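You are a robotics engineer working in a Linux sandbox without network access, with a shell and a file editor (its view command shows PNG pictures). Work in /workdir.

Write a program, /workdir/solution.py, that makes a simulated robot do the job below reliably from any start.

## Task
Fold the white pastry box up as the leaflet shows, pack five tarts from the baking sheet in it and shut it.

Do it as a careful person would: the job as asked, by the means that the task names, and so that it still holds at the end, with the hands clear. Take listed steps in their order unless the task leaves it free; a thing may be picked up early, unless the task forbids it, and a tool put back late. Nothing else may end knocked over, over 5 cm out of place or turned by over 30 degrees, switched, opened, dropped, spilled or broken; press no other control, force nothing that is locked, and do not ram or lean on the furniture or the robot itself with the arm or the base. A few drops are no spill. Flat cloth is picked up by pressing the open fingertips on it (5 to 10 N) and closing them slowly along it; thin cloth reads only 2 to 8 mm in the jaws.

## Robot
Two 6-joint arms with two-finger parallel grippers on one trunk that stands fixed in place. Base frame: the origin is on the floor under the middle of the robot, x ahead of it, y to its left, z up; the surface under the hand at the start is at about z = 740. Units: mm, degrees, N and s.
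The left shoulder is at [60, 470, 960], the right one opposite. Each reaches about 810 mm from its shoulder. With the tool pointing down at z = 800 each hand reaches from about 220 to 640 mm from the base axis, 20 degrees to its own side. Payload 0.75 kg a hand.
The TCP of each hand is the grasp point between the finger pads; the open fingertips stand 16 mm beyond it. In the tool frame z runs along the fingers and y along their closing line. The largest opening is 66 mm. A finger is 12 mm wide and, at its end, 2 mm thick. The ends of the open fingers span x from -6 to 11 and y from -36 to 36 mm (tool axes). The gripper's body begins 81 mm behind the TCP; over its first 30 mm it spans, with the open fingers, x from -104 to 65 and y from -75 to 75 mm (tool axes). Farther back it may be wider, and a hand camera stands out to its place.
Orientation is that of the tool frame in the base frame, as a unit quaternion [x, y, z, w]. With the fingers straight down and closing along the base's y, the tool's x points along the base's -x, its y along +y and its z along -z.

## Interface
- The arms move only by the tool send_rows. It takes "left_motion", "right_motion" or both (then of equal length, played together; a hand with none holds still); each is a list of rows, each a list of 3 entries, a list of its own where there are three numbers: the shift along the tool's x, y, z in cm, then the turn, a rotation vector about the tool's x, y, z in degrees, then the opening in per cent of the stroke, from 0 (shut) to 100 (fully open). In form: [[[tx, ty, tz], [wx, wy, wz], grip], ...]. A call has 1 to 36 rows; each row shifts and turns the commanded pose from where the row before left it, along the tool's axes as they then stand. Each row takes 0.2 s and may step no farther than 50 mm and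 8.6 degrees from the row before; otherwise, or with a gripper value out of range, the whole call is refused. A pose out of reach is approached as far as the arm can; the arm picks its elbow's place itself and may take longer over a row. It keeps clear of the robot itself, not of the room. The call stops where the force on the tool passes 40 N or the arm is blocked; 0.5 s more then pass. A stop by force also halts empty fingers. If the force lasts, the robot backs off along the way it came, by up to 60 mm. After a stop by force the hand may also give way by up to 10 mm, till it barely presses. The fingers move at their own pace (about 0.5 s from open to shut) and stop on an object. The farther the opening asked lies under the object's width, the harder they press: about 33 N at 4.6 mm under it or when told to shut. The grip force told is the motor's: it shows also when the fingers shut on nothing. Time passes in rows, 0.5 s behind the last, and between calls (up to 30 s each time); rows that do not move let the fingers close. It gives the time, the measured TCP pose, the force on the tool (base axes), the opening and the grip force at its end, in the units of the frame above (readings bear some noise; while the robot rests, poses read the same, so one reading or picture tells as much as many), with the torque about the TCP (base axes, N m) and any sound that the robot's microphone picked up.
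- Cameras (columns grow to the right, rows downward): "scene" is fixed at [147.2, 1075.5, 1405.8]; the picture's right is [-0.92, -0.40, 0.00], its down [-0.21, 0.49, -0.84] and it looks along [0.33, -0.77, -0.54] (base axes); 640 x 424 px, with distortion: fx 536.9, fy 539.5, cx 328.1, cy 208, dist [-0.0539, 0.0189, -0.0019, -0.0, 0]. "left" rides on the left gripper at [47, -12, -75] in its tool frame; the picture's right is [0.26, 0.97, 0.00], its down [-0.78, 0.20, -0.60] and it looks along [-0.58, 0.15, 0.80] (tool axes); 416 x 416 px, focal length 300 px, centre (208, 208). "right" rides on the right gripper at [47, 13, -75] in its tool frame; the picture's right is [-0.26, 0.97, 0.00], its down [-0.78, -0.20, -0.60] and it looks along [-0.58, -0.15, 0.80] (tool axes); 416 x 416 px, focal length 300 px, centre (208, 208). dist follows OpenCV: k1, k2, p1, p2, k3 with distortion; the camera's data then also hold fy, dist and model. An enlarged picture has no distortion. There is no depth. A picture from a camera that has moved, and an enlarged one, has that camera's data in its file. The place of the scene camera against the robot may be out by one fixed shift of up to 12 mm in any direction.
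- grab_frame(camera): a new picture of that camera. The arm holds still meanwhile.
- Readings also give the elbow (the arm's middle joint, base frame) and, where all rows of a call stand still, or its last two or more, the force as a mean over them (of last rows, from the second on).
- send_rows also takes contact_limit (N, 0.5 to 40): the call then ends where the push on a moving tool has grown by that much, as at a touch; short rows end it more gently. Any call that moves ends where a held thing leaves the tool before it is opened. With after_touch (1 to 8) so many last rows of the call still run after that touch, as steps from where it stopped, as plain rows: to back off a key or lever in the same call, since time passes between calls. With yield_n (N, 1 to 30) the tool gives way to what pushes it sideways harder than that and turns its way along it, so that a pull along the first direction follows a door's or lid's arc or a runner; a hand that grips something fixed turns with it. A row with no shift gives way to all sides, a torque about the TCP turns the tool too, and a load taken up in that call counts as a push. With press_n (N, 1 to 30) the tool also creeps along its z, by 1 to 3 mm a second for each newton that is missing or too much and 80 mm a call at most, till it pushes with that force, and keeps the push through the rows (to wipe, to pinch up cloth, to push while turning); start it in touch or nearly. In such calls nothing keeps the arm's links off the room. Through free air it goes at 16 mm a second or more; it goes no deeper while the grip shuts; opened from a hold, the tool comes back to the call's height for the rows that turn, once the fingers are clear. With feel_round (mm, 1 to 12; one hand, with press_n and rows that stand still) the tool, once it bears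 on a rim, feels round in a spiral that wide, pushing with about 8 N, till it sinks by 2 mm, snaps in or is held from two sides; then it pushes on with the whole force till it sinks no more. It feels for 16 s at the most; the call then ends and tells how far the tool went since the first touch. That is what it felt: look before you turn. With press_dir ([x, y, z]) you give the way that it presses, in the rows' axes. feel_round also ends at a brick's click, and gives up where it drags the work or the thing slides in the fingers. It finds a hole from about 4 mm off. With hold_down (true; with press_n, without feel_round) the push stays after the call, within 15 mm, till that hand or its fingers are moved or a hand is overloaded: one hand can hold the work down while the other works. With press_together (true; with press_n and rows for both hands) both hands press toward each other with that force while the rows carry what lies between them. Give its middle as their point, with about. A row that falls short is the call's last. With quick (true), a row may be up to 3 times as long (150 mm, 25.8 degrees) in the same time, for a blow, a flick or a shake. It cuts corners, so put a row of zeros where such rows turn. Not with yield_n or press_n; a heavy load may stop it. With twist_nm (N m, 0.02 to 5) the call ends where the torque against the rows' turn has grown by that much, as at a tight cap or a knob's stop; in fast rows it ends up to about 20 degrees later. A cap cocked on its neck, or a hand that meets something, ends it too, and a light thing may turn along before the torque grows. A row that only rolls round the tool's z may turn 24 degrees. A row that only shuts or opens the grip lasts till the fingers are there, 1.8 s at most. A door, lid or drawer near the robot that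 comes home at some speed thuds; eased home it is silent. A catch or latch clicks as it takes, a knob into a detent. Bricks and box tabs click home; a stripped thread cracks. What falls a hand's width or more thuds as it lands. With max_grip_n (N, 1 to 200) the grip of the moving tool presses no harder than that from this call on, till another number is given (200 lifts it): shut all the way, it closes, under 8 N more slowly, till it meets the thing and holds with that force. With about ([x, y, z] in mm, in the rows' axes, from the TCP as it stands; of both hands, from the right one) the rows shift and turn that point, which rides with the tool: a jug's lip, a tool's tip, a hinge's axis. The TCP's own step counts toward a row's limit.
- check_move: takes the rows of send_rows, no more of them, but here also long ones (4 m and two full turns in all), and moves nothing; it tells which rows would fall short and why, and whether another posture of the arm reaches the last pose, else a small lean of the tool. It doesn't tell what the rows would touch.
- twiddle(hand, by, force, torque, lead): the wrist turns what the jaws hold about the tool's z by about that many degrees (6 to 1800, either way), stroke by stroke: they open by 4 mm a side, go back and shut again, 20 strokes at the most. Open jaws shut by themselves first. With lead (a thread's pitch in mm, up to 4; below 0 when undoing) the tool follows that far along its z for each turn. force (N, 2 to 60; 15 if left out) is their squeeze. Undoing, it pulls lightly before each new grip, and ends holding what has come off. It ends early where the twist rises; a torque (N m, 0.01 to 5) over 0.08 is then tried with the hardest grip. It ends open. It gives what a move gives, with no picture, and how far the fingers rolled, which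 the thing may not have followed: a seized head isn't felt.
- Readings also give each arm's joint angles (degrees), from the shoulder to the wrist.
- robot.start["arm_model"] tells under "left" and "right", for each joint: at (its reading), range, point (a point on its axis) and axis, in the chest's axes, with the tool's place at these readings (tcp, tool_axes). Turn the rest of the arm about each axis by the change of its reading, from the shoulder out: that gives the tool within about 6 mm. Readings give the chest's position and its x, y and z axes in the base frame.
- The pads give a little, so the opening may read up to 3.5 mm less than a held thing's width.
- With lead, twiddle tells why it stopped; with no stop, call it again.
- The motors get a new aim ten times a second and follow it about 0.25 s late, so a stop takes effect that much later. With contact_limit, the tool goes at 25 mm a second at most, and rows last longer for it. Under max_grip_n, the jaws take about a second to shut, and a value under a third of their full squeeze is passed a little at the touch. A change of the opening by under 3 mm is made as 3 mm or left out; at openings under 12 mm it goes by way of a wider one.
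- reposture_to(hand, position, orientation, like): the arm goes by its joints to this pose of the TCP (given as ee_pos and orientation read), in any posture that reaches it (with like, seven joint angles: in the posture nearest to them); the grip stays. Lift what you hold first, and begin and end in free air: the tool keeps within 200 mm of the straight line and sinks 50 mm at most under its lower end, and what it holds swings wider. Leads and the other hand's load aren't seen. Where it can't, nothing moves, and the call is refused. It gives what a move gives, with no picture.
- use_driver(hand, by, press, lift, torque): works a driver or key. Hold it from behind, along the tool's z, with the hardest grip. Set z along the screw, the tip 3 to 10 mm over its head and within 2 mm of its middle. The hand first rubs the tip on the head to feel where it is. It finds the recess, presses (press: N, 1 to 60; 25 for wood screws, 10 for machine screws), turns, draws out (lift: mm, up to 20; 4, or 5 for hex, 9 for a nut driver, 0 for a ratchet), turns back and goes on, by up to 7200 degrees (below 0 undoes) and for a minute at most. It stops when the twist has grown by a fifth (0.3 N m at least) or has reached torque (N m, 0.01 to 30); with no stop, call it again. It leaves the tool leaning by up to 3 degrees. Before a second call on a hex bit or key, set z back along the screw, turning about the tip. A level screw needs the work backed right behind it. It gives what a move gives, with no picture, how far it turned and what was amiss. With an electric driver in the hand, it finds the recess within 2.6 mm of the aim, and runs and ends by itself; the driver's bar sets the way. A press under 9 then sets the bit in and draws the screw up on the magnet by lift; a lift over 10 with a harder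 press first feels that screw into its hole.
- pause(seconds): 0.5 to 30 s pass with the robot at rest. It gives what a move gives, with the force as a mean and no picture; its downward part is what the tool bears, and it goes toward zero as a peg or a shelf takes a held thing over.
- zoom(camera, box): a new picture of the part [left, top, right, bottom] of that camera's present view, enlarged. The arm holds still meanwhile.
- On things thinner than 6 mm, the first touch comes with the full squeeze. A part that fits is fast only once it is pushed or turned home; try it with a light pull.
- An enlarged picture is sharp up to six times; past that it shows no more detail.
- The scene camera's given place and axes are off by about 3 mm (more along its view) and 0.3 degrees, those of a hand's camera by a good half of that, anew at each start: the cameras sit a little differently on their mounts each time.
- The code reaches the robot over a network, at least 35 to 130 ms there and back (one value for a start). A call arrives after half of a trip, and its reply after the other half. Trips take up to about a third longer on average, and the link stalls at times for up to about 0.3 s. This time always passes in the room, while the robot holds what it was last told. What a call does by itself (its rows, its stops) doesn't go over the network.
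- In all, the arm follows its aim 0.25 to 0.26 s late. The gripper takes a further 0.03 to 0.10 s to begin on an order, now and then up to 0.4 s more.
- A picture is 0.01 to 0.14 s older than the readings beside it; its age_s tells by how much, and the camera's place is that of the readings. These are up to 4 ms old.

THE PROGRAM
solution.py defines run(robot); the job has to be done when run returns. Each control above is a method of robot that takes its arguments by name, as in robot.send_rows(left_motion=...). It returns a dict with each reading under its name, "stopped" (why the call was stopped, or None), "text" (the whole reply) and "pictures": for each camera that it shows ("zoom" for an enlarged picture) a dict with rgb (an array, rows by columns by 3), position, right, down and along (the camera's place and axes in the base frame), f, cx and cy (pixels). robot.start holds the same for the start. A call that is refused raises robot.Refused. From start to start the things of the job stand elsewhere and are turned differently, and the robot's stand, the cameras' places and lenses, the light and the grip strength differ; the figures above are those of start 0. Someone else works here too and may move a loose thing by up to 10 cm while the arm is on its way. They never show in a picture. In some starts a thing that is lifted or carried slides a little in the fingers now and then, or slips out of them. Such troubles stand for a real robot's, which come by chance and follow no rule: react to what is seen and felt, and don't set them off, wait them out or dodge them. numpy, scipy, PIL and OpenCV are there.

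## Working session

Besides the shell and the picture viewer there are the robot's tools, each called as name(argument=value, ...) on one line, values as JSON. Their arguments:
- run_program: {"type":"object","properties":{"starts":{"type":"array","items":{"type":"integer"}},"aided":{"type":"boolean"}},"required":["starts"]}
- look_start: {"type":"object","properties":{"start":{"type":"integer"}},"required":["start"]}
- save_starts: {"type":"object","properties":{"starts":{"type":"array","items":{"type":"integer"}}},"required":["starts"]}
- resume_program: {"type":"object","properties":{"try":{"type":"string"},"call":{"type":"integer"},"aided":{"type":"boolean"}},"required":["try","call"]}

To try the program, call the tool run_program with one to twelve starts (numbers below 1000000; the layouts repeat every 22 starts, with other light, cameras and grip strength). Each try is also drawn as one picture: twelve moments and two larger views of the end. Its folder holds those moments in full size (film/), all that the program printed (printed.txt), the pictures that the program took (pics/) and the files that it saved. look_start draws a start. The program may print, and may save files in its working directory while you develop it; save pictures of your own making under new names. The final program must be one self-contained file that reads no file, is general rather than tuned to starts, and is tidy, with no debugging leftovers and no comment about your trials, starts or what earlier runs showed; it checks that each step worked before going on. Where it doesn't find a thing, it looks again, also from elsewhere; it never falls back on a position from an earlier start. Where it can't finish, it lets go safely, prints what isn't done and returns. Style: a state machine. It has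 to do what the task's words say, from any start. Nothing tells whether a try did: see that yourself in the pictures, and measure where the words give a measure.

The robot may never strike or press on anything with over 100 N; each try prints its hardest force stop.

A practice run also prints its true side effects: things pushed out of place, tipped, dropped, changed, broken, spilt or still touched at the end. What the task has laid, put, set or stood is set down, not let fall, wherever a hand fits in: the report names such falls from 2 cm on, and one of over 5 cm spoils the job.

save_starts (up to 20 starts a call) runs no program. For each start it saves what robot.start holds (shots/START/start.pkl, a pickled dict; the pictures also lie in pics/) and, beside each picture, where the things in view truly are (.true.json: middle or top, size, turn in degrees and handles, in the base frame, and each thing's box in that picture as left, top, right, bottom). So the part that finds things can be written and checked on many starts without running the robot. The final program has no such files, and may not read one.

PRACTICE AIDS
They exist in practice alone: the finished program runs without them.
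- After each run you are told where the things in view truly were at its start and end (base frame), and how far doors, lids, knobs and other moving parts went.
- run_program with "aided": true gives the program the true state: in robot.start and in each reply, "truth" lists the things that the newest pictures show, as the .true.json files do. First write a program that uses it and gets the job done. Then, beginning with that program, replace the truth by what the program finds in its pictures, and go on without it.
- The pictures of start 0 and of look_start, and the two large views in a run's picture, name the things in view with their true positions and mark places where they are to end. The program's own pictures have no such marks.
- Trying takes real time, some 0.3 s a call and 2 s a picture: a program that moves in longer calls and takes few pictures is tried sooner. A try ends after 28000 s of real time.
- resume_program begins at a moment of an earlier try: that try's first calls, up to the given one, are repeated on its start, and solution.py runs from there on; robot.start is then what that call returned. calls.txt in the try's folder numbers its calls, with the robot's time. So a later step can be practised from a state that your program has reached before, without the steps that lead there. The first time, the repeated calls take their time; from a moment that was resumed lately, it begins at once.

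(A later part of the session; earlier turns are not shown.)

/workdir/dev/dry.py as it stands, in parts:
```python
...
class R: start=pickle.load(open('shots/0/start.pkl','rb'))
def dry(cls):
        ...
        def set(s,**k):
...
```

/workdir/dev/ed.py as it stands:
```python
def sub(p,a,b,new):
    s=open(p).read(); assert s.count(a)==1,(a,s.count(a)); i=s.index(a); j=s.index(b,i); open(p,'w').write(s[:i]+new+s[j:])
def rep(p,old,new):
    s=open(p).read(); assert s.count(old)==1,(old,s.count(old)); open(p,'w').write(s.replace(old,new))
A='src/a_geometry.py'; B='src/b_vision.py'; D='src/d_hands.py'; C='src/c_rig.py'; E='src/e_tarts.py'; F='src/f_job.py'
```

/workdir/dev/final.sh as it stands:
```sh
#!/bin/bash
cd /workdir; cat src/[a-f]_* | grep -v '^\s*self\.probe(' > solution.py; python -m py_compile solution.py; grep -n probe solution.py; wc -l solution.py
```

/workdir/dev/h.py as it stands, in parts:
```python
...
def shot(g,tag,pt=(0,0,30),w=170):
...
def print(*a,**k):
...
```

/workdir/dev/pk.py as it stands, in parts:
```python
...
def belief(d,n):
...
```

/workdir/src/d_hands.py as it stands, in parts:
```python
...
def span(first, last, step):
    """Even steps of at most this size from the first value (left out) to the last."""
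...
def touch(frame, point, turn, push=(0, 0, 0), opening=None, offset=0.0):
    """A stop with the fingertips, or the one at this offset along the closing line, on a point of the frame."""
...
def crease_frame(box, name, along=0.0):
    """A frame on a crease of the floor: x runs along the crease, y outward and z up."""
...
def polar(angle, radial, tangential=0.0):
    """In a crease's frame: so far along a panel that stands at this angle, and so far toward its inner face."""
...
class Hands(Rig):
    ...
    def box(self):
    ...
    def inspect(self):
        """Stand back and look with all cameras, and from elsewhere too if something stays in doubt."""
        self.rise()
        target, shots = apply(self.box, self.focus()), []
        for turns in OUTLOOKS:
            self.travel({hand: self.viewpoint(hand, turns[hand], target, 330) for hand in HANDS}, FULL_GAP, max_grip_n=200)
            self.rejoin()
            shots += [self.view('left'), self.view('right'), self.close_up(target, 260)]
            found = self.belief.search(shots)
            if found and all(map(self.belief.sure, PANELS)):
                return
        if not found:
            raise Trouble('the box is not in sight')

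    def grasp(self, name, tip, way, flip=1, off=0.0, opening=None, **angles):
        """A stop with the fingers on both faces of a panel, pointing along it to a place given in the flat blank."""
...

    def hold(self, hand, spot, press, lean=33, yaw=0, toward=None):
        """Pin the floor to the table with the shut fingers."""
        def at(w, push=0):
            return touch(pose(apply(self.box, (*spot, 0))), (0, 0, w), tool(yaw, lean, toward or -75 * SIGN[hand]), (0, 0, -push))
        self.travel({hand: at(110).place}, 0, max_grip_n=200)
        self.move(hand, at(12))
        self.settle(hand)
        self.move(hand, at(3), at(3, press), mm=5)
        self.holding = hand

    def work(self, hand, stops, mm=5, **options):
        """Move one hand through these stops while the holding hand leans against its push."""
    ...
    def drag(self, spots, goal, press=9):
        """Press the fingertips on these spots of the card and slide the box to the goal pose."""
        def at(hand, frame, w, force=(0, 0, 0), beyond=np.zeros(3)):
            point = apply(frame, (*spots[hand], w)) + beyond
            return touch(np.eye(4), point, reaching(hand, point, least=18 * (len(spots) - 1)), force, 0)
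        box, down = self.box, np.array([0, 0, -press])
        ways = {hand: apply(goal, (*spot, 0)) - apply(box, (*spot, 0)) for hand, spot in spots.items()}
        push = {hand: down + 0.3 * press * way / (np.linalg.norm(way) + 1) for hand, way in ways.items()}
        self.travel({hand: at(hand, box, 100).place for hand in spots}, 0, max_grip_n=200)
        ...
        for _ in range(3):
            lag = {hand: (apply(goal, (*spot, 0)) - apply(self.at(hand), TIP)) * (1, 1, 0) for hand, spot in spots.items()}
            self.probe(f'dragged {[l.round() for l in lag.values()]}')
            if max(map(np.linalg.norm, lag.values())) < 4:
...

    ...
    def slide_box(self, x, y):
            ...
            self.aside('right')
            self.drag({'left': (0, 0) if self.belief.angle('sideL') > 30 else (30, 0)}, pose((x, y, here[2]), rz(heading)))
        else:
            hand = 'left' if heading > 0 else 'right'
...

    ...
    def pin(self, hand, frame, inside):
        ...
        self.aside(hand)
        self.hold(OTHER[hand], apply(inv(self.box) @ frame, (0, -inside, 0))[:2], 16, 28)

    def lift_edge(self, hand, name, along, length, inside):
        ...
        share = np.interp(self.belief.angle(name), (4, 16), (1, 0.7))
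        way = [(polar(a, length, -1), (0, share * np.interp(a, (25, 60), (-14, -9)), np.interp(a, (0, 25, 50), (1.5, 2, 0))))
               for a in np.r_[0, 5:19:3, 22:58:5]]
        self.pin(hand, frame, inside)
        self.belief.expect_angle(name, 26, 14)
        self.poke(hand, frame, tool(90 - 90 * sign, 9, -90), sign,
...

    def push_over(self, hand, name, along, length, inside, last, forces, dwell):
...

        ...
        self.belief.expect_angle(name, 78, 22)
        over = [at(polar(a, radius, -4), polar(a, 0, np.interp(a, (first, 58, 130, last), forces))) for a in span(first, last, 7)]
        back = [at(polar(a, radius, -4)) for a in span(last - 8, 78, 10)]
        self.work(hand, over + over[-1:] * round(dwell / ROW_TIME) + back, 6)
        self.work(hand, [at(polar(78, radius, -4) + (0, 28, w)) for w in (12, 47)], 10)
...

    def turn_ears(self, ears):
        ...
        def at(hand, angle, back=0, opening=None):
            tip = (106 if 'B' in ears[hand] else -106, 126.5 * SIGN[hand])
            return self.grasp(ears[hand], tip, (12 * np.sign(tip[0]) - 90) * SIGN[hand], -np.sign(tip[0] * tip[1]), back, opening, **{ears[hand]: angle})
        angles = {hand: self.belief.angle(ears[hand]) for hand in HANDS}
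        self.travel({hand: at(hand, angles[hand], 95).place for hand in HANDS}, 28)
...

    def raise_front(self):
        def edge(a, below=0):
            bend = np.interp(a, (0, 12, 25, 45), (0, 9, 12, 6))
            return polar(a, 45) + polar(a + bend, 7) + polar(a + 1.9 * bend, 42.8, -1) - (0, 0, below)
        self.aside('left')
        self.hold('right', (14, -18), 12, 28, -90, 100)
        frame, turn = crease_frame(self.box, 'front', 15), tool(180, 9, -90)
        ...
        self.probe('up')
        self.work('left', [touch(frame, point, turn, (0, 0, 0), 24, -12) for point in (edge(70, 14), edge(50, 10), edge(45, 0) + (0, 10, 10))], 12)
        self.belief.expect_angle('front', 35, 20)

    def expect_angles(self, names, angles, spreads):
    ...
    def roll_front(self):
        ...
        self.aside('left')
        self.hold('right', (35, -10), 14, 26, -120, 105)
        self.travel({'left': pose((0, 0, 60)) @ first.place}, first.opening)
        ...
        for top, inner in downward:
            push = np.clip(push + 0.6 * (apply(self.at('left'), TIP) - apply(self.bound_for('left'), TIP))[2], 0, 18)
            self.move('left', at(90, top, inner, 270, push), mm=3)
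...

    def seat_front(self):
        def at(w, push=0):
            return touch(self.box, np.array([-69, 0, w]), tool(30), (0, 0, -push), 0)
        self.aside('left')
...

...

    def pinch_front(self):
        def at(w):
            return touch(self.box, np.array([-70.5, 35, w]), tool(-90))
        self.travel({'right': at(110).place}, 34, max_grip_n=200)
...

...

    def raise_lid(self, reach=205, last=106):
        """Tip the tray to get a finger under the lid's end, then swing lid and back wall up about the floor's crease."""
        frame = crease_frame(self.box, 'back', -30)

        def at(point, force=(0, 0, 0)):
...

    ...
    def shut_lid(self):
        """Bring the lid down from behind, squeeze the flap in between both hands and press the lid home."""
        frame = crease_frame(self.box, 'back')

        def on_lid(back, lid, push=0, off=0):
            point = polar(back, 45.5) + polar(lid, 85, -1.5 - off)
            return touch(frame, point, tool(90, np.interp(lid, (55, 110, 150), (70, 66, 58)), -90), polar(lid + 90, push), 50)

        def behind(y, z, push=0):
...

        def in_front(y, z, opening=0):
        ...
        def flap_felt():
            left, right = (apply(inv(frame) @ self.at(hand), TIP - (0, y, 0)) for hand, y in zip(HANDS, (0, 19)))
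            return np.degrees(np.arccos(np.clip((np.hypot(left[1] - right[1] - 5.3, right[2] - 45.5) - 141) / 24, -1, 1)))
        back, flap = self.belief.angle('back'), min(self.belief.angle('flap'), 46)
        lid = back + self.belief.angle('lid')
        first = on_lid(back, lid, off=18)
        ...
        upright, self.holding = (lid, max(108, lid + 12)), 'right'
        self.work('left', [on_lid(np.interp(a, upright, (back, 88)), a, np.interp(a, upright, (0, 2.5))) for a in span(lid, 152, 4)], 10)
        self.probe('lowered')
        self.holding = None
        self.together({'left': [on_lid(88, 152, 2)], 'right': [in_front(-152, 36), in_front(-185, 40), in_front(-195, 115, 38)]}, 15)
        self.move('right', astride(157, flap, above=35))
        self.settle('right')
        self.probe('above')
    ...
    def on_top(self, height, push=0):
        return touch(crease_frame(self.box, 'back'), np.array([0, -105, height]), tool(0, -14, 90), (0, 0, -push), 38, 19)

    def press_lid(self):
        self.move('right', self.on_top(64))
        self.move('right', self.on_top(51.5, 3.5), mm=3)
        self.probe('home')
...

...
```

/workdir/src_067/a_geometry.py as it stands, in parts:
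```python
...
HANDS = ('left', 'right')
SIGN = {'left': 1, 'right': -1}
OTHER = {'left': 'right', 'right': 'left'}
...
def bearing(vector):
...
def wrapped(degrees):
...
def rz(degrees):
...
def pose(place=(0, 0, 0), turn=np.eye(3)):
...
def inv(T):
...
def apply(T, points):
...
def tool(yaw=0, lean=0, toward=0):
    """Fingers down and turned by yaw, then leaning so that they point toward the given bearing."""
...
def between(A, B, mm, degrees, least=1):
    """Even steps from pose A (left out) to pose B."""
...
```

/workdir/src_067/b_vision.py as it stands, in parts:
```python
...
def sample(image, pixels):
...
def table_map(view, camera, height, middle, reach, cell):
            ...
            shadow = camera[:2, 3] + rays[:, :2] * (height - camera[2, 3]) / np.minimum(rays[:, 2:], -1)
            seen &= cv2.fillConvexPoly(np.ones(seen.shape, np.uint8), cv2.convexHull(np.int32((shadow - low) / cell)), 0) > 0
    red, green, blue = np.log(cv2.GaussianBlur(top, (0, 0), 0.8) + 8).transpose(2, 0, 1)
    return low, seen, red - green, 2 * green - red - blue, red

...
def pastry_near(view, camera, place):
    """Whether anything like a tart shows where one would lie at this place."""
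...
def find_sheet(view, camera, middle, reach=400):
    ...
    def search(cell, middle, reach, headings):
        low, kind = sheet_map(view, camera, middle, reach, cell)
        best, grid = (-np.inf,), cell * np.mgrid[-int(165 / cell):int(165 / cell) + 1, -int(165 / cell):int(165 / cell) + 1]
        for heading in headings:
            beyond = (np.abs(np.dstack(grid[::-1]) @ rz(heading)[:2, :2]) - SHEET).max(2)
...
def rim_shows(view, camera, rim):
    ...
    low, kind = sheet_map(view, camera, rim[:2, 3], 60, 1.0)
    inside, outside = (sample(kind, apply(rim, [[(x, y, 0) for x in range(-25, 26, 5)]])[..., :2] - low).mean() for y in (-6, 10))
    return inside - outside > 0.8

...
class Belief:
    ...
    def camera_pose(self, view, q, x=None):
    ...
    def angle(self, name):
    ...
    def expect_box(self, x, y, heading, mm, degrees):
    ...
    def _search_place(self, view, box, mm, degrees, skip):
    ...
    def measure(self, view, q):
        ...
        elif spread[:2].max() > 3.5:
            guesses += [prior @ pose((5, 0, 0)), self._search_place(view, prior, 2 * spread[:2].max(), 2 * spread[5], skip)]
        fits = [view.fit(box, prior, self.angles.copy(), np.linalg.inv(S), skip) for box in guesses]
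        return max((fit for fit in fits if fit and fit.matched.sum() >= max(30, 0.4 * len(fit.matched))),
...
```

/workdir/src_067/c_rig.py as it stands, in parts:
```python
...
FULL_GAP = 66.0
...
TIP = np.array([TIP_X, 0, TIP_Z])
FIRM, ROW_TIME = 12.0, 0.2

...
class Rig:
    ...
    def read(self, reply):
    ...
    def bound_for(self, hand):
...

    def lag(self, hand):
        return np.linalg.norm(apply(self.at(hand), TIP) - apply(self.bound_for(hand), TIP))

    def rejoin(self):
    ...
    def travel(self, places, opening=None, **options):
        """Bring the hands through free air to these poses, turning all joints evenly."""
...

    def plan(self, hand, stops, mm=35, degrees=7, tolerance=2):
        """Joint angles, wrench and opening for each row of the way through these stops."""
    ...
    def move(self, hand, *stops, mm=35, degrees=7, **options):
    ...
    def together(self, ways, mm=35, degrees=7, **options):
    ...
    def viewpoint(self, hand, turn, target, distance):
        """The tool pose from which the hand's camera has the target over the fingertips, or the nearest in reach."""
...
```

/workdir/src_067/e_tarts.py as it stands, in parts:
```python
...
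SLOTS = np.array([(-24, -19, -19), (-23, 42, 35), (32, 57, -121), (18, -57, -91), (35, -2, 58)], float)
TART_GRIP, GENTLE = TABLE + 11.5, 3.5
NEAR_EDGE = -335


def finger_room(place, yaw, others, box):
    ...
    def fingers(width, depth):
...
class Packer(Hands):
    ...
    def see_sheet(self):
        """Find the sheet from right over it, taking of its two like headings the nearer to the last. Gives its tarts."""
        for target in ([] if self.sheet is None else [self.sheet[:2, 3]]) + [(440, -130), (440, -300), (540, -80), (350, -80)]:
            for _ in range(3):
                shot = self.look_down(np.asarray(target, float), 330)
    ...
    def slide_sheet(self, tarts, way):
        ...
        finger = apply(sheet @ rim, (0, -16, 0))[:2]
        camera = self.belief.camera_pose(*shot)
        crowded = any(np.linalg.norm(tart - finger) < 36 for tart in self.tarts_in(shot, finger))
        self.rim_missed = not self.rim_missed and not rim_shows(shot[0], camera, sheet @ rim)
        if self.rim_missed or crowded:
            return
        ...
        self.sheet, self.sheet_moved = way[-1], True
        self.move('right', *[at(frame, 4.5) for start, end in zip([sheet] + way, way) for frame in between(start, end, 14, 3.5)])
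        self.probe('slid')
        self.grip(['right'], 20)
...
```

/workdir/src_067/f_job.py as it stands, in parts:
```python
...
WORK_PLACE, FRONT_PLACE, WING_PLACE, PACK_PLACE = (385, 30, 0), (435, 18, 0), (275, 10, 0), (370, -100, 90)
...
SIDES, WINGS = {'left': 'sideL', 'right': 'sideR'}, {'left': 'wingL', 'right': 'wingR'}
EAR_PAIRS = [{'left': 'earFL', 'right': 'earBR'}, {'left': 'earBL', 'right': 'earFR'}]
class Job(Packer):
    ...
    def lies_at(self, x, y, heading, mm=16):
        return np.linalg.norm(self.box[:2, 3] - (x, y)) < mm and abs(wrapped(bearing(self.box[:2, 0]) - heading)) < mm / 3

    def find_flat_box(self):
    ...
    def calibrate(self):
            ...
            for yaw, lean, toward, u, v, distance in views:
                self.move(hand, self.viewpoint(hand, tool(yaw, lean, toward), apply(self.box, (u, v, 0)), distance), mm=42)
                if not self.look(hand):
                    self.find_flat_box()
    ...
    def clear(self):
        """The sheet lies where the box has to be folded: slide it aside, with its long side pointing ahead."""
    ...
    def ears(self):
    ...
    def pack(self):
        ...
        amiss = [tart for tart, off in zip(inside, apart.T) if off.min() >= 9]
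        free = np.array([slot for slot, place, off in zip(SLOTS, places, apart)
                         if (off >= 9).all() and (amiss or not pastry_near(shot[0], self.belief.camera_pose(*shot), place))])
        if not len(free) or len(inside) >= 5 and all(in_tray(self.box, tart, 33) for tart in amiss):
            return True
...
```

```bash
cd /workdir && cp -r src src_070 && python - <<'EOF'
exec(open('dev/ed.py').read())
rep(B,"""            seen &= cv2.fillConvexPoly(np.ones(seen.shape, np.uint8), cv2.convexHull(np.int32((shadow - low) / cell)), 0) > 0
""","""            hull = cv2.convexHull(np.int32((shadow - low) / cell))
            seen &= cv2.fillConvexPoly(np.ones(seen.shape, np.uint8), hull, 0) > 0
""")
rep(B,"""        best, grid = (-np.inf,), cell * np.mgrid[-int(165 / cell):int(165 / cell) + 1, -int(165 / cell):int(165 / cell) + 1]
""","""        half = int(165 / cell)
        best, grid = (-np.inf,), cell * np.mgrid[-half:half + 1, -half:half + 1]
""")
rep(B,"""    inside, outside = (sample(kind, apply(rim, [[(x, y, 0) for x in range(-25, 26, 5)]])[..., :2] - low).mean() for y in (-6, 10))
""","""    lines = apply(rim, [[(x, y, 0) for x in range(-25, 26, 5)] for y in (-6, 10)])
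    inside, outside = sample(kind, lines[..., :2] - low).mean(1)
""")
rep(B,"""            guesses += [prior @ pose((5, 0, 0)), self._search_place(view, prior, 2 * spread[:2].max(), 2 * spread[5], skip)]
""","""            searched = self._search_place(view, prior, 2 * spread[:2].max(), 2 * spread[5], skip)
            guesses += [prior @ pose((5, 0, 0)), searched]
""")
rep(D,"""            self.travel({hand: self.viewpoint(hand, turns[hand], target, 330) for hand in HANDS}, FULL_GAP, max_grip_n=200)
""","""            self.approach({hand: self.viewpoint(hand, turns[hand], target, 330) for hand in HANDS}, FULL_GAP)
""")
sub(D,"    def hold(self, hand","        self.move(hand, at(12))",'''    def hold(self, hand, spot, press, turn):
        """Pin the floor to the table with the shut fingers."""
        def at(w, push=0):
            return touch(pose(apply(self.box, (*spot, 0))), (0, 0, w), turn, (0, 0, -push))
        self.approach({hand: at(110).place}, 0)
''')
rep(D,"""        self.hold(OTHER[hand], apply(inv(self.box) @ frame, (0, -inside, 0))[:2], 16, 28)
""","""        self.hold(OTHER[hand], apply(inv(self.box) @ frame, (0, -inside, 0))[:2], 16, tool(0, 28, 75 * SIGN[hand]))
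""")
rep(D,"self.hold('right', (14, -18), 12, 28, -90, 100)","self.hold('right', (14, -18), 12, tool(-90, 28, 100))")
rep(D,"self.hold('right', (35, -10), 14, 26, -120, 105)","self.hold('right', (35, -10), 14, tool(-120, 26, 105))")
rep(D,"""            lag = {hand: (apply(goal, (*spot, 0)) - apply(self.at(hand), TIP)) * (1, 1, 0) for hand, spot in spots.items()}
""","""            lag = {hand: (apply(goal, (*spot, 0)) - self.tip(hand)) * (1, 1, 0) for hand, spot in spots.items()}
""")
rep(D,"""            self.drag({'left': (0, 0) if self.belief.angle('sideL') > 30 else (30, 0)}, pose((x, y, here[2]), rz(heading)))
""","""            spot = (0, 0) if self.belief.angle('sideL') > 30 else (30, 0)
            self.drag({'left': spot}, pose((x, y, here[2]), rz(heading)))
""")
rep(D,"""        way = [(polar(a, length, -1), (0, share * np.interp(a, (25, 60), (-14, -9)), np.interp(a, (0, 25, 50), (1.5, 2, 0))))
               for a in np.r_[0, 5:19:3, 22:58:5]]
""","""        way = [(polar(a, length, -1),
                (0, share * np.interp(a, (25, 60), (-14, -9)), np.interp(a, (0, 25, 50), (1.5, 2, 0))))
               for a in np.r_[0, 5:19:3, 22:58:5]]
""")
rep(D,"""        over = [at(polar(a, radius, -4), polar(a, 0, np.interp(a, (first, 58, 130, last), forces))) for a in span(first, last, 7)]
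""","""        over = [at(polar(a, radius, -4), polar(a, 0, np.interp(a, (first, 58, 130, last), forces)))
                for a in span(first, last, 7)]
""")
rep(D,"""            tip = (106 if 'B' in ears[hand] else -106, 126.5 * SIGN[hand])
            return self.grasp(ears[hand], tip, (12 * np.sign(tip[0]) - 90) * SIGN[hand], -np.sign(tip[0] * tip[1]), back, opening, **{ears[hand]: angle})
""","""            end, side = 1 if 'B' in ears[hand] else -1, SIGN[hand]
            return self.grasp(ears[hand], (106 * end, 126.5 * side), (12 * end - 90) * side, -end * side, back, opening,
                              **{ears[hand]: angle})
""")
rep(D,"""        self.work('left', [touch(frame, point, turn, (0, 0, 0), 24, -12) for point in (edge(70, 14), edge(50, 10), edge(45, 0) + (0, 10, 10))], 12)
""","""        self.work('left', [touch(frame, point, turn, (0, 0, 0), 24, -12)
                           for point in (edge(70, 14), edge(50, 10), edge(45) + (0, 10, 10))], 12)
""")
rep(D,'''    def raise_front(self):
''','''    def raise_front(self):
        """Lift the front's free edge twice: a little to break its crease, then till the wall stands upright."""
''')
rep(D,'''    def seat_front(self):
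''','''    def seat_front(self):
        """Press on top of the double wall, so that its tabs go all the way into their slots."""
''')
rep(D,'''    def pinch_front(self):
''','''    def pinch_front(self):
        """Take the tray by its double wall. Gives the pose of that grasp."""
''')
rep(D,'''    def press_lid(self):
''','''    def press_lid(self):
        """Press the lid down till it lies level with the walls, and let its crease settle there."""
''')
rep(D,'''    def raise_lid(self, reach=205, last=106):
        """Tip the tray to get a finger under the lid's end, then swing lid and back wall up about the floor's crease."""
        frame = crease_frame(self.box, 'back', -30)
''','''    def raise_lid(self):
        """Tip the tray to get a finger under the lid's end, then swing lid and back wall up together."""
        frame, reach, last = crease_frame(self.box, 'back', -30), 205, 106
''')
rep(D,"""            return touch(frame, point, tool(90, np.interp(lid, (55, 110, 150), (70, 66, 58)), -90), polar(lid + 90, push), 50)
""","""            lean = np.interp(lid, (55, 110, 150), (70, 66, 58))
            return touch(frame, point, tool(90, lean, -90), polar(lid + 90, push), 50)
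""")
rep(D,"""            left, right = (apply(inv(frame) @ self.at(hand), TIP - (0, y, 0)) for hand, y in zip(HANDS, (0, 19)))
            return np.degrees(np.arccos(np.clip((np.hypot(left[1] - right[1] - 5.3, right[2] - 45.5) - 141) / 24, -1, 1)))
""","""            left, right = (apply(inv(frame) @ self.at(hand), TIP - (0, y, 0)) for hand, y in zip(HANDS, (0, 19)))
            beyond_lid = np.hypot(left[1] - right[1] - 5.3, right[2] - 45.5) - 141
            return np.degrees(np.arccos(np.clip(beyond_lid / 24, -1, 1)))
""")
rep(D,"""        self.work('left', [on_lid(np.interp(a, upright, (back, 88)), a, np.interp(a, upright, (0, 2.5))) for a in span(lid, 152, 4)], 10)
""","""        self.work('left', [on_lid(np.interp(a, upright, (back, 88)), a, np.interp(a, upright, (0, 2.5)))
                           for a in span(lid, 152, 4)], 10)
""")
rep(D,"""        self.together({'left': [on_lid(88, 152, 2)], 'right': [in_front(-152, 36), in_front(-185, 40), in_front(-195, 115, 38)]}, 15)
""","""        self.together({'left': [on_lid(88, 152, 2)],
                       'right': [in_front(-152, 36), in_front(-185, 40), in_front(-195, 115, 38)]}, 15)
""")
rep(D,"""        return touch(crease_frame(self.box, 'back'), np.array([0, -105, height]), tool(0, -14, 90), (0, 0, -push), 38, 19)
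""","""        frame = crease_frame(self.box, 'back')
        return touch(frame, np.array([0, -105, height]), tool(0, -14, 90), (0, 0, -push), 38, 19)
""")
rep(D,"(apply(self.at('left'), TIP) - apply(self.bound_for('left'), TIP))[2]","(self.tip('left') - apply(self.bound_for('left'), TIP))[2]")
rep(C,"""    def lag(self, hand):
        return np.linalg.norm(apply(self.at(hand), TIP) - apply(self.bound_for(hand), TIP))
""","""    def tip(self, hand):
        return apply(self.at(hand), TIP)

    def lag(self, hand):
        return np.linalg.norm(self.tip(hand) - apply(self.bound_for(hand), TIP))
""")
rep(C,"""    def plan(self, hand, stops""",'''    def approach(self, places, opening):
        """Travel, with the grip's limit lifted."""
        self.travel(places, opening, max_grip_n=NO_LIMIT)

    def plan(self, hand, stops''')
rep(C,"FIRM, ROW_TIME = 12.0, 0.2","FIRM, NO_LIMIT, ROW_TIME = 12.0, 200, 0.2")
rep(E,'''        """Find the sheet from right over it, taking of its two like headings the nearer to the last. Gives its tarts."""
        for target in ([] if self.sheet is None else [self.sheet[:2, 3]]) + [(440, -130), (440, -300), (540, -80), (350, -80)]:
''','''        """Find the sheet from right over it, with the heading nearest to its last. Gives its tarts."""
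        for target in ([] if self.sheet is None else [self.sheet[:2, 3]]) + SHEET_OUTLOOKS:
''')
rep(E,"NEAR_EDGE = -335\n","NEAR_EDGE = -335\nSHEET_OUTLOOKS = [(440, -130), (440, -300), (540, -80), (350, -80)]\n")
rep(E,"""        self.move('right', *[at(frame, 4.5) for start, end in zip([sheet] + way, way) for frame in between(start, end, 14, 3.5)])
""","""        frames = [frame for start, end in zip([sheet] + way, way) for frame in between(start, end, 14, 3.5)]
        self.move('right', *[at(frame, 4.5) for frame in frames])
""")
rep(F,"""        return np.linalg.norm(self.box[:2, 3] - (x, y)) < mm and abs(wrapped(bearing(self.box[:2, 0]) - heading)) < mm / 3
""","""        turned = wrapped(bearing(self.box[:2, 0]) - heading)
        return np.linalg.norm(self.box[:2, 3] - (x, y)) < mm and abs(turned) < mm / 3
""")
rep(F,"""                self.move(hand, self.viewpoint(hand, tool(yaw, lean, toward), apply(self.box, (u, v, 0)), distance), mm=42)
""","""                target = apply(self.box, (u, v, 0))
                self.move(hand, self.viewpoint(hand, tool(yaw, lean, toward), target, distance), mm=42)
""")
rep(F,"""        free = np.array([slot for slot, place, off in zip(SLOTS, places, apart)
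                         if (off >= 9).all() and (amiss or not pastry_near(shot[0], self.belief.camera_pose(*shot), place))])
""","""        camera = self.belief.camera_pose(*shot)
        free = np.array([slot for slot, place, off in zip(SLOTS, places, apart)
                         if (off >= 9).all() and (amiss or not pastry_near(shot[0], camera, place))])
""")
import re
for p in (D,E,F):
    s=open(p).read()
    s=re.sub(r"self\.travel\((.*), max_grip_n=200\)",r"self.approach(\1)",s).replace('max_grip_n=200','max_grip_n=NO_LIMIT')
    open(p,'w').write(s)
EOF
for f in src/[a-f]_*; do awk -v f=$f 'length>120 && !/self.probe/{print f":"NR": "$0}' $f; done; grep -n "approach\|NO_LIMIT\|200" src/[c-f]_* | cut -c1-170; git diff --no-index --stat src_070 src | tail -8; cat dev/d4.py | head -60
```

```text
src/c_rig.py:7:FIRM, NO_LIMIT, ROW_TIME = 12.0, 200, 0.2
src/c_rig.py:131:    def approach(self, places, opening):
src/c_rig.py:133:        self.travel(places, opening, max_grip_n=NO_LIMIT)
src/c_rig.py:210:        while np.linalg.norm(apply(place, (0, 0, -200)) - (60, 470 * SIGN[hand], 960)) > 595:
src/d_hands.py:75:            self.approach({hand: self.viewpoint(hand, turns[hand], target, 330) for hand in HANDS}, FULL_GAP)
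src/d_hands.py:95:        self.approach({hand: at(110).place}, 0)
src/d_hands.py:118:        self.approach({hand: at(hand, box, 100).place for hand in spots}, 0)
src/d_hands.py:154:            self.approach({hand: at((0, length + 5, 100)).place}, FULL_GAP)
src/d_hands.py:264:                    ([at(90, *step) for step in ((6, 5, 200, 3.5), (11, 9, 220, 6), (20, 13, 232, 8),
src/d_hands.py:293:        self.grip(['left'], 26, 2, max_grip_n=NO_LIMIT)
src/d_hands.py:305:        self.grip(['left'], 26, 2, max_grip_n=NO_LIMIT)
src/d_hands.py:335:        self.approach({'right': at(box, 110).place}, 30)
src/d_hands.py:350:        self.approach({'right': at(110).place}, 34)
src/d_hands.py:366:        self.approach({'left': at((0, reach + 70, 90)).place}, FULL_GAP)
src/d_hands.py:395:        self.approach({'left': at(*now, 70).place}, FULL_GAP)
src/d_hands.py:436:        self.approach({'left': pose((0, 0, 120)) @ ready, 'right': in_front(-170, 110).place}, 50)
src/d_hands.py:491:        self.approach({'right': at(-100, 110).place}, FULL_GAP)
src/e_tarts.py:39:        self.approach({'right': self.viewpoint('right', turn, target, distance)}, FULL_GAP)
src/e_tarts.py:51:        self.approach({'right': at(TABLE + 85).place}, FULL_GAP)
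src/e_tarts.py:118:        self.approach({'right': at(sheet, 110).place}, FULL_GAP)
src/f_job.py:68:                  max_grip_n=NO_LIMIT)
exec(open('dev/dry.py').read())
g=dry(Job); tray=dict(sideL=88,sideR=84,earFL=90,earFR=90,earBL=90,earBR=90)
def insp(n): g.do('insp '+n,g.inspect)
g.belief.expect_box(385,30,0,1,1); insp('flat')
for h,n in SIDES.items():
    g.do('lift',g.lift_edge,h,n,-10,45,131,ignore=(n,'floor')); g.set(**{n:28}); insp(n); g.do('over',g.push_over,h,n,-10,45,131,156,(2,6,6,12),1,ignore=(n,'floor','earF'+n[-1],'earB'+n[-1])); g.set(**{n:90}); insp(n)
g.set(**tray,front=90,top=84,inner=96); g.belief.expect_box(*WING_PLACE,1,1); insp('wing')
for h,n in WINGS.items():
    g.set(**{n:0}); g.do('lift',g.lift_edge,h,n,185,36.7,120,ignore=(n,'lid')); g.set(**{n:28}); insp(n); g.do('over',g.push_over,h,n,185,36.7,92,168,(2,8.5,9,14),.6,ignore=(n,'lid')); g.set(**{n:92}); insp(n)bash: git: command not found
```

```bash
cd /workdir && cat dev/dry.py | head -70
```

```text
import pickle,sys,glob,numpy as np
from scipy.spatial import cKDTree
exec(''.join(open(f).read() for f in sorted(glob.glob('src/[a-f]_*')))); np.set_printoptions(precision=0,suppress=True,linewidth=200)
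def boxpts(x,y,z,d=7):
    a=[np.linspace(*r,max(2,int(abs(r[1]-r[0])/d)+1)) for r in (x,y,z)]; P=np.stack(np.meshgrid(*a,indexing='ij'),-1); m=np.ones(P.shape[:3],bool); m[1:-1,1:-1,1:-1]=0; return P[m]
BODY=np.vstack([boxpts((-25,25),(-75,75),(-103,-81)),boxpts((25,65),(-26,26),(-98,-74)),boxpts((-110,-62),(-23,23),(-142,-97)),boxpts((-62,-30),(-18,18),(-140,-108)),boxpts((-33,25),(-30,30),(-135,-103)),boxpts((-36,36),(-36,36),(-225,-135),10)])
def finger():
    o=[]
    for z in np.arange(16,-82,-5.):
        d=16-z; th=min(2.5+.4*d,30); x0=max(-3-.48*d,-35); x1=min(7+.25*d+(8 if d>62 else 0),30)
        if d>78: x0,x1=-20,20
        o+=[(x,y,z) for x in np.linspace(x0,x1,max(3,int((x1-x0)/6))) for y in (0,th)]+[(x,th/2,z) for x in (x0,x1)]
    return np.array(o)
FP=finger()
def cloud(g,h,q,gap,skip=0):
    T=g.belief.tool_pose(h,q); f=FP[FP[:,2]<=16-skip]+(0,gap/2,0); _,pts,_=g.belief.arms[h].chain(q); w=apply(T,(0,0,-200)); e=pts[2]+(pts[3]-pts[2])*0; d=(w-e)/np.linalg.norm(w-e); a=np.cross(d,(0,0,1)); a/=np.linalg.norm(a); b=np.cross(a,d)
    arm=[w-d*s+32*(a*c+b*n) for s in range(-20,260,14) for c,n in map(unit,range(0,360,30))]
    return np.vstack([apply(T,np.vstack([BODY,f,f*(1,-1,1)])),arm])
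PP=[(np.argwhere(m[::3,::3])[:,::-1]*3-MASK_ORIGIN) for m in MASKS]
class R: start=pickle.load(open('shots/0/start.pkl','rb'))
def dry(cls):
    class D(cls):
        def __init__(s):
            cls.__init__(s,R); s.rec={}; s.rows=0
            for a in s.arms.values(): a.gap=66
        def note(s,k,v,info=''):
            if k not in s.rec or v<s.rec[k][0]: s.rec[k]=(v,f'{s.rows}{info}')
        def play(s,plans,**o):
            for k in range(max(map(len,plans.values()))):
                s.rows+=1
                for h,rows in plans.items():
                    a=s.arms[h]; q,a.wrench,a.opening=rows[min(k,len(rows)-1)]; s.note('-jstep',-np.degrees(np.abs(q-a.q).max()),h[0]); a.q=a.goal=q; a.gap=a.opening
                    m=np.degrees(np.minimum(q-a.kinematics.limits[:,0],a.kinematics.limits[:,1]-q)); s.note('limit',m.min(),f'{h[0]}j{m.argmin()}'); s.note('sing',abs(np.degrees(q[4])),h[0]+str(np.degrees(q)))
                    s.note('reach',612-np.linalg.norm(apply(s.at(h),(0,0,-200))-(60,470*SIGN[h],960)),h[0])
                C={h:cloud(s,h,a.q,a.opening,25) for h,a in s.arms.items()}
                d=cKDTree(C['left']).query(C['right'],distance_upper_bound=150)[0]; p=C['right'][d.argmin()]; s.note('hands',d.min(),f"b{apply(inv(s.box),p)}l{apply(inv(s.at('left')),p)}r{apply(inv(s.at('right')),p)}".replace('.','').replace('  ',' '))
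                fr=s.box@panel_frames(s.belief.angles)
                for h in plans:
                    c=C[h]; s.note('table',c[:,2].min()-740,h[0]); s.note('platform',np.hypot(np.maximum(c[:,0]-182,0),np.maximum(c[:,2]-833,0)).min(),h[0]); t=cKDTree(c)
                    for i,n in enumerate(PANELS):
                        if n not in s.ignore: s.note('card',t.query(apply(fr[i],np.c_[PP[i],np.zeros(len(PP[i]))]),distance_upper_bound=60)[0].min()-1.5,h[0]+n)
        ignore=()
        def settle(s,*a,**k): pass
        def wait(s,t): s.rows+=int(t*5)
        def probe(s,*a,**k): pass
        def look(s,h): return True
        def view(s,h): pass
        def close_up(s,*a): pass
        def swing(s,h,T): a=s.arms[h]; a.q=a.goal=s.posture(h,T); a.exact=True
        def set(s,**k):
            for n,v in k.items(): s.belief.expect_angle(n,v,1)
        def do(s,name,f,*a,ignore=(),**k):
            s.rec={}; s.rows=0; s.ignore=ignore; err=''
            try: f(*a,**k)
            except Trouble as e: err=e
            lim={'-jstep':-16,'limit':12,'sing':15,'reach':25,'hands':45,'table':8,'platform':25,'card':15}
            print(f'{name} [{s.rows}]',*[f'{k}={v:.0f}@{i}' for k,(v,i) in s.rec.items() if v<lim[k]],err)
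    g=D(); g.belief.survey=lambda shots:3; g.belief.expect_box(375,40,0,1,1); g.swing('left',pose([300,400,980],tool(-20))); g.swing('right',pose([330,-250,980],tool(20))); return g
def best_hold(g,hand,f,us,vs,states=({},),leans=(10,18,26,34),yaws=range(-180,180,30),towards=(45,65,85,105),top=5,fixed=()):
    """search holder poses against the sweep of the other hand during f (run with a dummy hold)"""
    sweep=[]; hold,play=g.hold,g.play; on=[0]; saved=g.belief.x.copy()
    def h2(*a,**k): on[0]=1
    def p2(plans,**o):
        play(plans,**o); a=OTHER[hand]
        if list(plans)==[hand]: on[0]=0
        if on[0] and a in plans: sweep.extend(cloud(g,a,q,op)[::2] for q,w,op in plans[a][::2])
    g.aside(hand); g.hold,g.play=h2,p2; g.ignore=PANELS; f(); g.hold,g.play=hold,play; T=cKDTree(np.vstack(sweep)); card=[]
    for st in states:
        g.belief.x=saved.copy(); g.set(**st); fr=g.box@panel_frames(g.belief.angles); card+=[apply(fr[i],np.c_[PP[i],np.zeros(len(PP[i]))]) for i in range(1,len(PANELS)) if list(PANELS)[i] not in fixed]
    g.belief.x=saved; card=np.vstack(card); Cd=cKDTree(card[card[:,2]>748]); out=[]; Fx=cKDTree(np.vstack([apply(fr[INDEX[n]],np.c_[PP[INDEX[n]],np.zeros(len(PP[INDEX[n]]))]) for n in fixed]+[np.zeros((1,3))]))
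```

```bash
cd /workdir && cat > dev/eq.py <<'EOF'
import sys
exec(open('dev/dry.py').read().replace("'src/[a-f]_*'",repr(sys.argv[1]+'/[a-f]_*')))
import hashlib
g=dry(Job); H=[]
def play(plans,**o):
    for h,rows in plans.items():
        H.append(np.round([np.r_[q,w,op] for q,w,op in rows],4).tobytes()+repr(sorted(o.items())).encode()); a=g.arms[h]; a.q=a.goal=rows[-1][0]; a.wrench=rows[-1][1]; a.gap=a.opening=rows[-1][2]
g.play=play; g.belief.search=lambda s:True
def do(name,f,*a):
    H.clear(); err=''
    try: f(*a)
    except Trouble as e: err=e
    print(name,len(H),hashlib.md5(b''.join(H)).hexdigest()[:8],err); g.inspect()
g.belief.expect_box(400,90,15,1,1); do('slide',g.slide_box,385,30); g.belief.expect_box(400,200,15,1,1); do('slide1',g.slide_box,385,30)
g.belief.expect_box(385,30,0,1,1)
for h,n in SIDES.items(): do('lift',g.lift_edge,h,n,-10,45,131); do('over',g.push_over,h,n,-10,45,131,156,(2,6,6,12),1)
g.set(sideL=90,sideR=90,earFL=-20,earFR=-20,earBL=-20,earBR=-20)
for p in EAR_PAIRS: do('ears',g.turn_ears,p)
do('carry',g.carry,*FRONT_PLACE); do('front',g.raise_front); g.set(front=48); do('roll',g.roll_front); do('roll2',g.roll_front); g.set(front=90,top=90,inner=90); do('seat',g.seat_front)
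g.belief.expect_box(*PACK_PLACE,1,1); do('lid',g.raise_lid); do('flap',g.fold_flap); do('shut',g.shut_lid); do('push',g.push_box,100); do('let',g.let_go)
EOF
python dev/eq.py src_070 > /tmp/a.txt 2>&1 & python dev/eq.py src > /tmp/b.txt 2>&1; wait; paste /tmp/a.txt /tmp/b.txt | cut -c1-150; diff /tmp/a.txt /tmp/b.txt && echo SAME; diff src_070/b_vision.py src/b_vision.py; dev/final.sh
```

```text
slide 10 4ee5ffda 	slide 10 4ee5ffda 
slide1 6 2f4a77c7 	slide1 6 2f4a77c7 
lift 11 d076ede9 	lift 11 d076ede9 
over 12 997184a8 	over 12 997184a8 
lift 11 73925e98 	lift 11 73925e98 
over 12 6ee6e9f1 	over 12 6ee6e9f1 
ears 17 6f75c0d8 	ears 17 6f75c0d8 
ears 17 86f7d14b 	ears 17 86f7d14b 
carry 8 6e31e631 	carry 8 6e31e631 
front 19 907fef51 	front 19 907fef51 
roll 91 64455f0f the tabs did not click	roll 91 64455f0f the tabs did not click
roll2 87 42816a9d the tabs did not click	roll2 87 42816a9d the tabs did not click
seat 5 a86ff709 	seat 5 a86ff709 
lid 15 9348b7d7 	lid 15 9348b7d7 
flap 13 27e5a287 	flap 13 27e5a287 
shut 21 6788fbbc 	shut 21 6788fbbc 
push 4 a91bc301 	push 4 a91bc301 
let 2 f66f6d08 	let 2 f66f6d08 
SAME
192c192,193
<             seen &= cv2.fillConvexPoly(np.ones(seen.shape, np.uint8), cv2.convexHull(np.int32((shadow - low) / cell)), 0) > 0
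---
>             hull = cv2.convexHull(np.int32((shadow - low) / cell))
>             seen &= cv2.fillConvexPoly(np.ones(seen.shape, np.uint8), hull, 0) > 0
233c234,235
<         best, grid = (-np.inf,), cell * np.mgrid[-int(165 / cell):int(165 / cell) + 1, -int(165 / cell):int(165 / cell) + 1]
---
>         half = int(165 / cell)
>         best, grid = (-np.inf,), cell * np.mgrid[-half:half + 1, -half:half + 1]
249c251,252
<     inside, outside = (sample(kind, apply(rim, [[(x, y, 0) for x in range(-25, 26, 5)]])[..., :2] - low).mean() for y in (-6, 10))
---
>     lines = apply(rim, [[(x, y, 0) for x in range(-25, 26, 5)] for y in (-6, 10)])
>     inside, outside = sample(kind, lines[..., :2] - low).mean(1)
369c372,373
<             guesses += [prior @ pose((5, 0, 0)), self._search_place(view, prior, 2 * spread[:2].max(), 2 * spread[5], skip)]
---
>             searched = self._search_place(view, prior, 2 * spread[:2].max(), 2 * spread[5], skip)
>             guesses += [prior @ pose((5, 0, 0)), searched]
1772 solution.py
```

run_program(starts=[20,21,27,28,30,31,34,35,38,39,42,43], aided=false)

```text
start 20: the program ran to its end; ended at 1020 s after 574 calls; force stops 0; side effects: none; picture: runs/071_start20/film.png
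truly, at the start (base frame, mm): white pastry box middle [307.0, 217.0, 741.0], turned -78.0 degrees; tart middle [464.0, -95.0, 753.0], turned 129.0 degrees; white pastry box inside top [309.0, 217.0, 743.0], turned -78.0 degrees; tart middle [339.0, -195.0, 753.0], turned -71.0 degrees; tart middle [320.0, -107.0, 753.0], turned -111.0 degrees; tart middle [401.0, -145.0, 753.0], turned -151.0 degrees; tart middle [383.0, -57.0, 753.0], turned 169.0 degrees; white pastry box back wall middle [401.0, 238.0, 741.0], turned to -0.0 degrees (shut 90.0, open 0.0); white pastry box lid middle [491.0, 257.0, 741.0], turned to -0.0 degrees (shut 90.0, open 0.0); white pastry box right back ear middle [427.0, 119.0, 741.0], turned to 0.0 degrees (shut 90.0, open 0.0); white pastry box left back ear middle [375.0, 356.0, 741.0], turned to 0.0 degrees (shut 90.0, open 0.0); white pastry box right side middle [333.0, 98.0, 741.0], turned to 0.0 degrees (shut 90.0, open 0.0); white pastry box right lid wing middle [518.0, 149.0, 741.0], turned to 0.0 degrees (shut 90.0, open 0.0); white pastry box left side middle [281.0, 336.0, 741.0], turned to 0.0 degrees (shut 90.0, open 0.0); white pastry box left lid wing middle [470.0, 367.0, 741.0], turned to 0.0 degrees (shut 90.0, open 0.0); white pastry box front wall middle [212.0, 196.0, 741.0], turned to -0.0 degrees (shut 90.0, open 0.0)
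truly, at the end (base frame, mm): white pastry box middle [386.0, 127.0, 741.0], turned -2.0 degrees; white pastry box back wall middle [388.0, 202.0, 764.0], turned to 87.0 degrees (shut 90.0, open 0.0); white pastry box left lid wing middle [292.0, 133.0, 772.0], turned to 90.2 degrees (shut 90.0, open 0.0); white pastry box lid middle [386.0, 134.0, 789.0], turned to 91.0 degrees (shut 90.0, open 0.0); white pastry box left side middle [287.0, 130.0, 764.0], turned to 89.9 degrees (shut 90.0, open 0.0); baking sheet middle [378.0, -116.0, 744.0], turned 128.0 degrees; white pastry box wall top middle [384.0, 56.0, 787.0], turned to 89.1 degrees (shut 90.0, open 0.0); white pastry box left front ear middle [314.0, 58.0, 764.0], turned to 89.6 degrees (shut 90.0, open 0.0); white pastry box lid flap middle [384.0, 64.0, 773.0], turned to 88.1 degrees (shut 90.0, open 0.0); white pastry box right lid wing middle [481.0, 128.0, 772.0], turned to 89.6 degrees (shut 90.0, open 0.0); white pastry box inner wall middle [384.0, 60.0, 765.0], turned to 90.0 degrees (shut 90.0, open 0.0); white pastry box front wall middle [384.0, 52.0, 764.0], turned to 89.3 degrees (shut 90.0, open 0.0); white pastry box right side middle [485.0, 124.0, 764.0], turned to 89.7 degrees (shut 90.0, open 0.0); leaflet middle [546.0, 621.0, 873.0], turned -72.0 degrees
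truly, parts that move: white pastry box back wall turns from 90 (shut) to 0 (open) degrees: -0 at the start, -0.7 to 90.6 on the way, 87 at the end; white pastry box lid turns from 90 (shut) to 0 (open) degrees: -0 at the start, -0.1 to 91 on the way, 91 at the end; white pastry box right back ear turns from 90 (shut) to 0 (open) degrees: 0 at the start, -54.4 to 153.1 on the way, 89.3 at the end; white pastry box left back ear turns from 90 (shut) to 0 (open) degrees: 0 at the start, -63.5 to 148.2 on the way, 89.4 at the end; white pastry box right side turns from 90 (shut) to 0 (open) degrees: 0 at the start, 0 to 153.5 on the way, 89.7 at the end; white pastry box right lid wing turns from 90 (shut) to 0 (open) degrees: 0 at the start, 0 to 91.3 on the way, 89.6 at the end; white pastry box left side turns from 90 (shut) to 0 (open) degrees: 0 at the start, 0 to 156.2 on the way, 89.9 at the end; white pastry box left lid wing turns from 90 (shut) to 0 (open) degrees: 0 at the start, 0 to 91.7 on the way, 90.2 at the end

start 21: the program ran to its end; ended at 1159 s after 644 calls; force stops 1, the hardest at 40 N; side effects: none; picture: runs/071_start21/film.png
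truly, at the start (base frame, mm): white pastry box middle [370.0, 240.0, 741.0], turned -101.0 degrees; tart middle [420.0, -86.0, 753.0], turned -102.0 degrees; white pastry box inside top [372.0, 239.0, 743.0], turned -101.0 degrees; tart middle [448.0, -1.0, 753.0], turned -142.0 degrees; tart middle [527.0, 11.0, 753.0], turned 138.0 degrees; tart middle [499.0, -74.0, 753.0], turned 178.0 degrees; tart middle [578.0, -63.0, 753.0], turned 98.0 degrees; white pastry box right side middle [346.0, 120.0, 741.0], turned to 0.0 degrees (shut 90.0, open 0.0); white pastry box right front ear middle [249.0, 140.0, 741.0], turned to -0.0 degrees (shut 90.0, open 0.0); white pastry box front wall middle [275.0, 259.0, 741.0], turned to -0.0 degrees (shut 90.0, open 0.0); white pastry box wall top middle [250.0, 264.0, 741.0], turned to -0.0 degrees (shut 90.0, open 0.0); baking sheet middle [493.0, -35.0, 744.0], turned 98.0 degrees; white pastry box right back ear middle [440.0, 102.0, 741.0], turned to 0.0 degrees (shut 90.0, open 0.0); white pastry box inner wall middle [225.0, 269.0, 741.0], turned to 0.0 degrees (shut 90.0, open 0.0); white pastry box back wall middle [465.0, 220.0, 741.0], turned to -0.0 degrees (shut 90.0, open 0.0); white pastry box left side middle [395.0, 359.0, 741.0], turned to 0.0 degrees (shut 90.0, open 0.0)
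truly, at the end (base frame, mm): white pastry box middle [374.0, 169.0, 741.0], turned 0.0 degrees; white pastry box left back ear middle [300.0, 240.0, 764.0], turned to 89.4 degrees (shut 90.0, open 0.0); white pastry box lid middle [374.0, 176.0, 785.0], turned to 93.9 degrees (shut 90.0, open 0.0); white pastry box back wall middle [374.0, 244.0, 764.0], turned to 87.3 degrees (shut 90.0, open 0.0); white pastry box left lid wing middle [279.0, 173.0, 768.0], turned to 90.7 degrees (shut 90.0, open 0.0); white pastry box left side middle [275.0, 169.0, 764.0], turned to 90.0 degrees (shut 90.0, open 0.0); white pastry box wall top middle [374.0, 98.0, 787.0], turned to 87.8 degrees (shut 90.0, open 0.0); white pastry box left front ear middle [303.0, 98.0, 764.0], turned to 89.6 degrees (shut 90.0, open 0.0); white pastry box lid flap middle [374.0, 106.0, 766.0], turned to 85.7 degrees (shut 90.0, open 0.0); white pastry box inner wall middle [374.0, 102.0, 765.0], turned to 91.3 degrees (shut 90.0, open 0.0); white pastry box right lid wing middle [468.0, 173.0, 768.0], turned to 91.1 degrees (shut 90.0, open 0.0); white pastry box front wall middle [374.0, 94.0, 764.0], turned to 89.4 degrees (shut 90.0, open 0.0); white pastry box right side middle [472.0, 169.0, 764.0], turned to 91.1 degrees (shut 90.0, open 0.0); baking sheet middle [497.0, -35.0, 744.0], turned 98.0 degrees
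truly, parts that move: white pastry box right side turns from 90 (shut) to 0 (open) degrees: 0 at the start, 0 to 160.4 on the way, 91.1 at the end; white pastry box right front ear turns from 90 (shut) to 0 (open) degrees: -0 at the start, -77.2 to 145.1 on the way, 89.6 at the end; white pastry box front wall turns from 90 (shut) to 0 (open) degrees: -0 at the start, -0 to 90.6 on the way, 89.4 at the end; white pastry box wall top turns from 90 (shut) to 0 (open) degrees: -0 at the start, -0 to 98.5 on the way, 87.8 at the end; white pastry box right back ear turns from 90 (shut) to 0 (open) degrees: 0 at the start, -77.2 to 148.8 on the way, 89.4 at the end; white pastry box inner wall turns from 90 (shut) to 0 (open) degrees: 0 at the start, 0 to 110 on the way, 91.3 at the end; white pastry box back wall turns from 90 (shut) to 0 (open) degrees: -0 at the start, -1.3 to 90.6 on the way, 87.3 at the end; white pastry box left side turns from 90 (shut) to 0 (open) degrees: 0 at the start, 0 to 156.5 on the way, 90 at the end
While raising the sides: a move was stopped: stopped in row 23 (right hand): the force on the tool passed its limit at 40 N (the readings are from after the stop); the commanded pose is now the measured one
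While shutting the lid: a move was stopped: stopped in row 1 (right hand): the held thing left the tool; the commanded pose is now the measured one

start 27: the program ran to its end; ended at 1296 s after 703 calls; force stops 0; side effects: none; picture: runs/071_start27/film.png
truly, at the start (base frame, mm): white pastry box middle [396.0, 208.0, 741.0], turned -77.0 degrees; tart middle [370.0, -147.0, 753.0], turned -7.0 degrees; white pastry box inside top [398.0, 208.0, 743.0], turned -77.0 degrees; tart middle [286.0, -117.0, 753.0], turned -47.0 degrees; tart middle [428.0, -92.0, 753.0], turned 73.0 degrees; tart middle [402.0, -7.0, 753.0], turned 113.0 degrees; tart middle [344.0, -62.0, 753.0], turned 33.0 degrees; white pastry box back wall middle [490.0, 230.0, 741.0], turned to -0.0 degrees (shut 90.0, open 0.0); white pastry box left back ear middle [462.0, 348.0, 741.0], turned to 0.0 degrees (shut 90.0, open 0.0); white pastry box left side middle [368.0, 326.0, 741.0], turned to 0.0 degrees (shut 90.0, open 0.0); baking sheet middle [371.0, -91.0, 744.0], turned -47.0 degrees; white pastry box lid middle [579.0, 251.0, 741.0], turned to 0.0 degrees (shut 90.0, open 0.0); white pastry box left lid wing middle [556.0, 360.0, 741.0], turned to 0.0 degrees (shut 90.0, open 0.0); white pastry box right back ear middle [517.0, 112.0, 741.0], turned to 0.0 degrees (shut 90.0, open 0.0); white pastry box front wall middle [302.0, 186.0, 741.0], turned to -0.0 degrees (shut 90.0, open 0.0); white pastry box right side middle [424.0, 89.0, 741.0], turned to 0.0 degrees (shut 90.0, open 0.0)
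truly, at the end (base frame, mm): white pastry box middle [374.0, 151.0, 741.0], turned 0.0 degrees; white pastry box left back ear middle [301.0, 222.0, 764.0], turned to 89.4 degrees (shut 90.0, open 0.0); white pastry box back wall middle [374.0, 226.0, 764.0], turned to 86.9 degrees (shut 90.0, open 0.0); white pastry box lid middle [374.0, 158.0, 790.0], turned to 90.0 degrees (shut 90.0, open 0.0); white pastry box left lid wing middle [280.0, 155.0, 773.0], turned to 91.0 degrees (shut 90.0, open 0.0); white pastry box left side middle [275.0, 151.0, 764.0], turned to 90.1 degrees (shut 90.0, open 0.0); white pastry box wall top middle [374.0, 80.0, 787.0], turned to 88.3 degrees (shut 90.0, open 0.0); white pastry box lid flap middle [374.0, 88.0, 776.0], turned to 88.8 degrees (shut 90.0, open 0.0); white pastry box right lid wing middle [469.0, 155.0, 773.0], turned to 89.5 degrees (shut 90.0, open 0.0); white pastry box inner wall middle [374.0, 84.0, 765.0], turned to 90.8 degrees (shut 90.0, open 0.0); white pastry box front wall middle [374.0, 77.0, 764.0], turned to 89.3 degrees (shut 90.0, open 0.0); white pastry box right side middle [473.0, 151.0, 764.0], turned to 89.4 degrees (shut 90.0, open 0.0); baking sheet middle [370.0, -93.0, 744.0], turned -48.0 degrees
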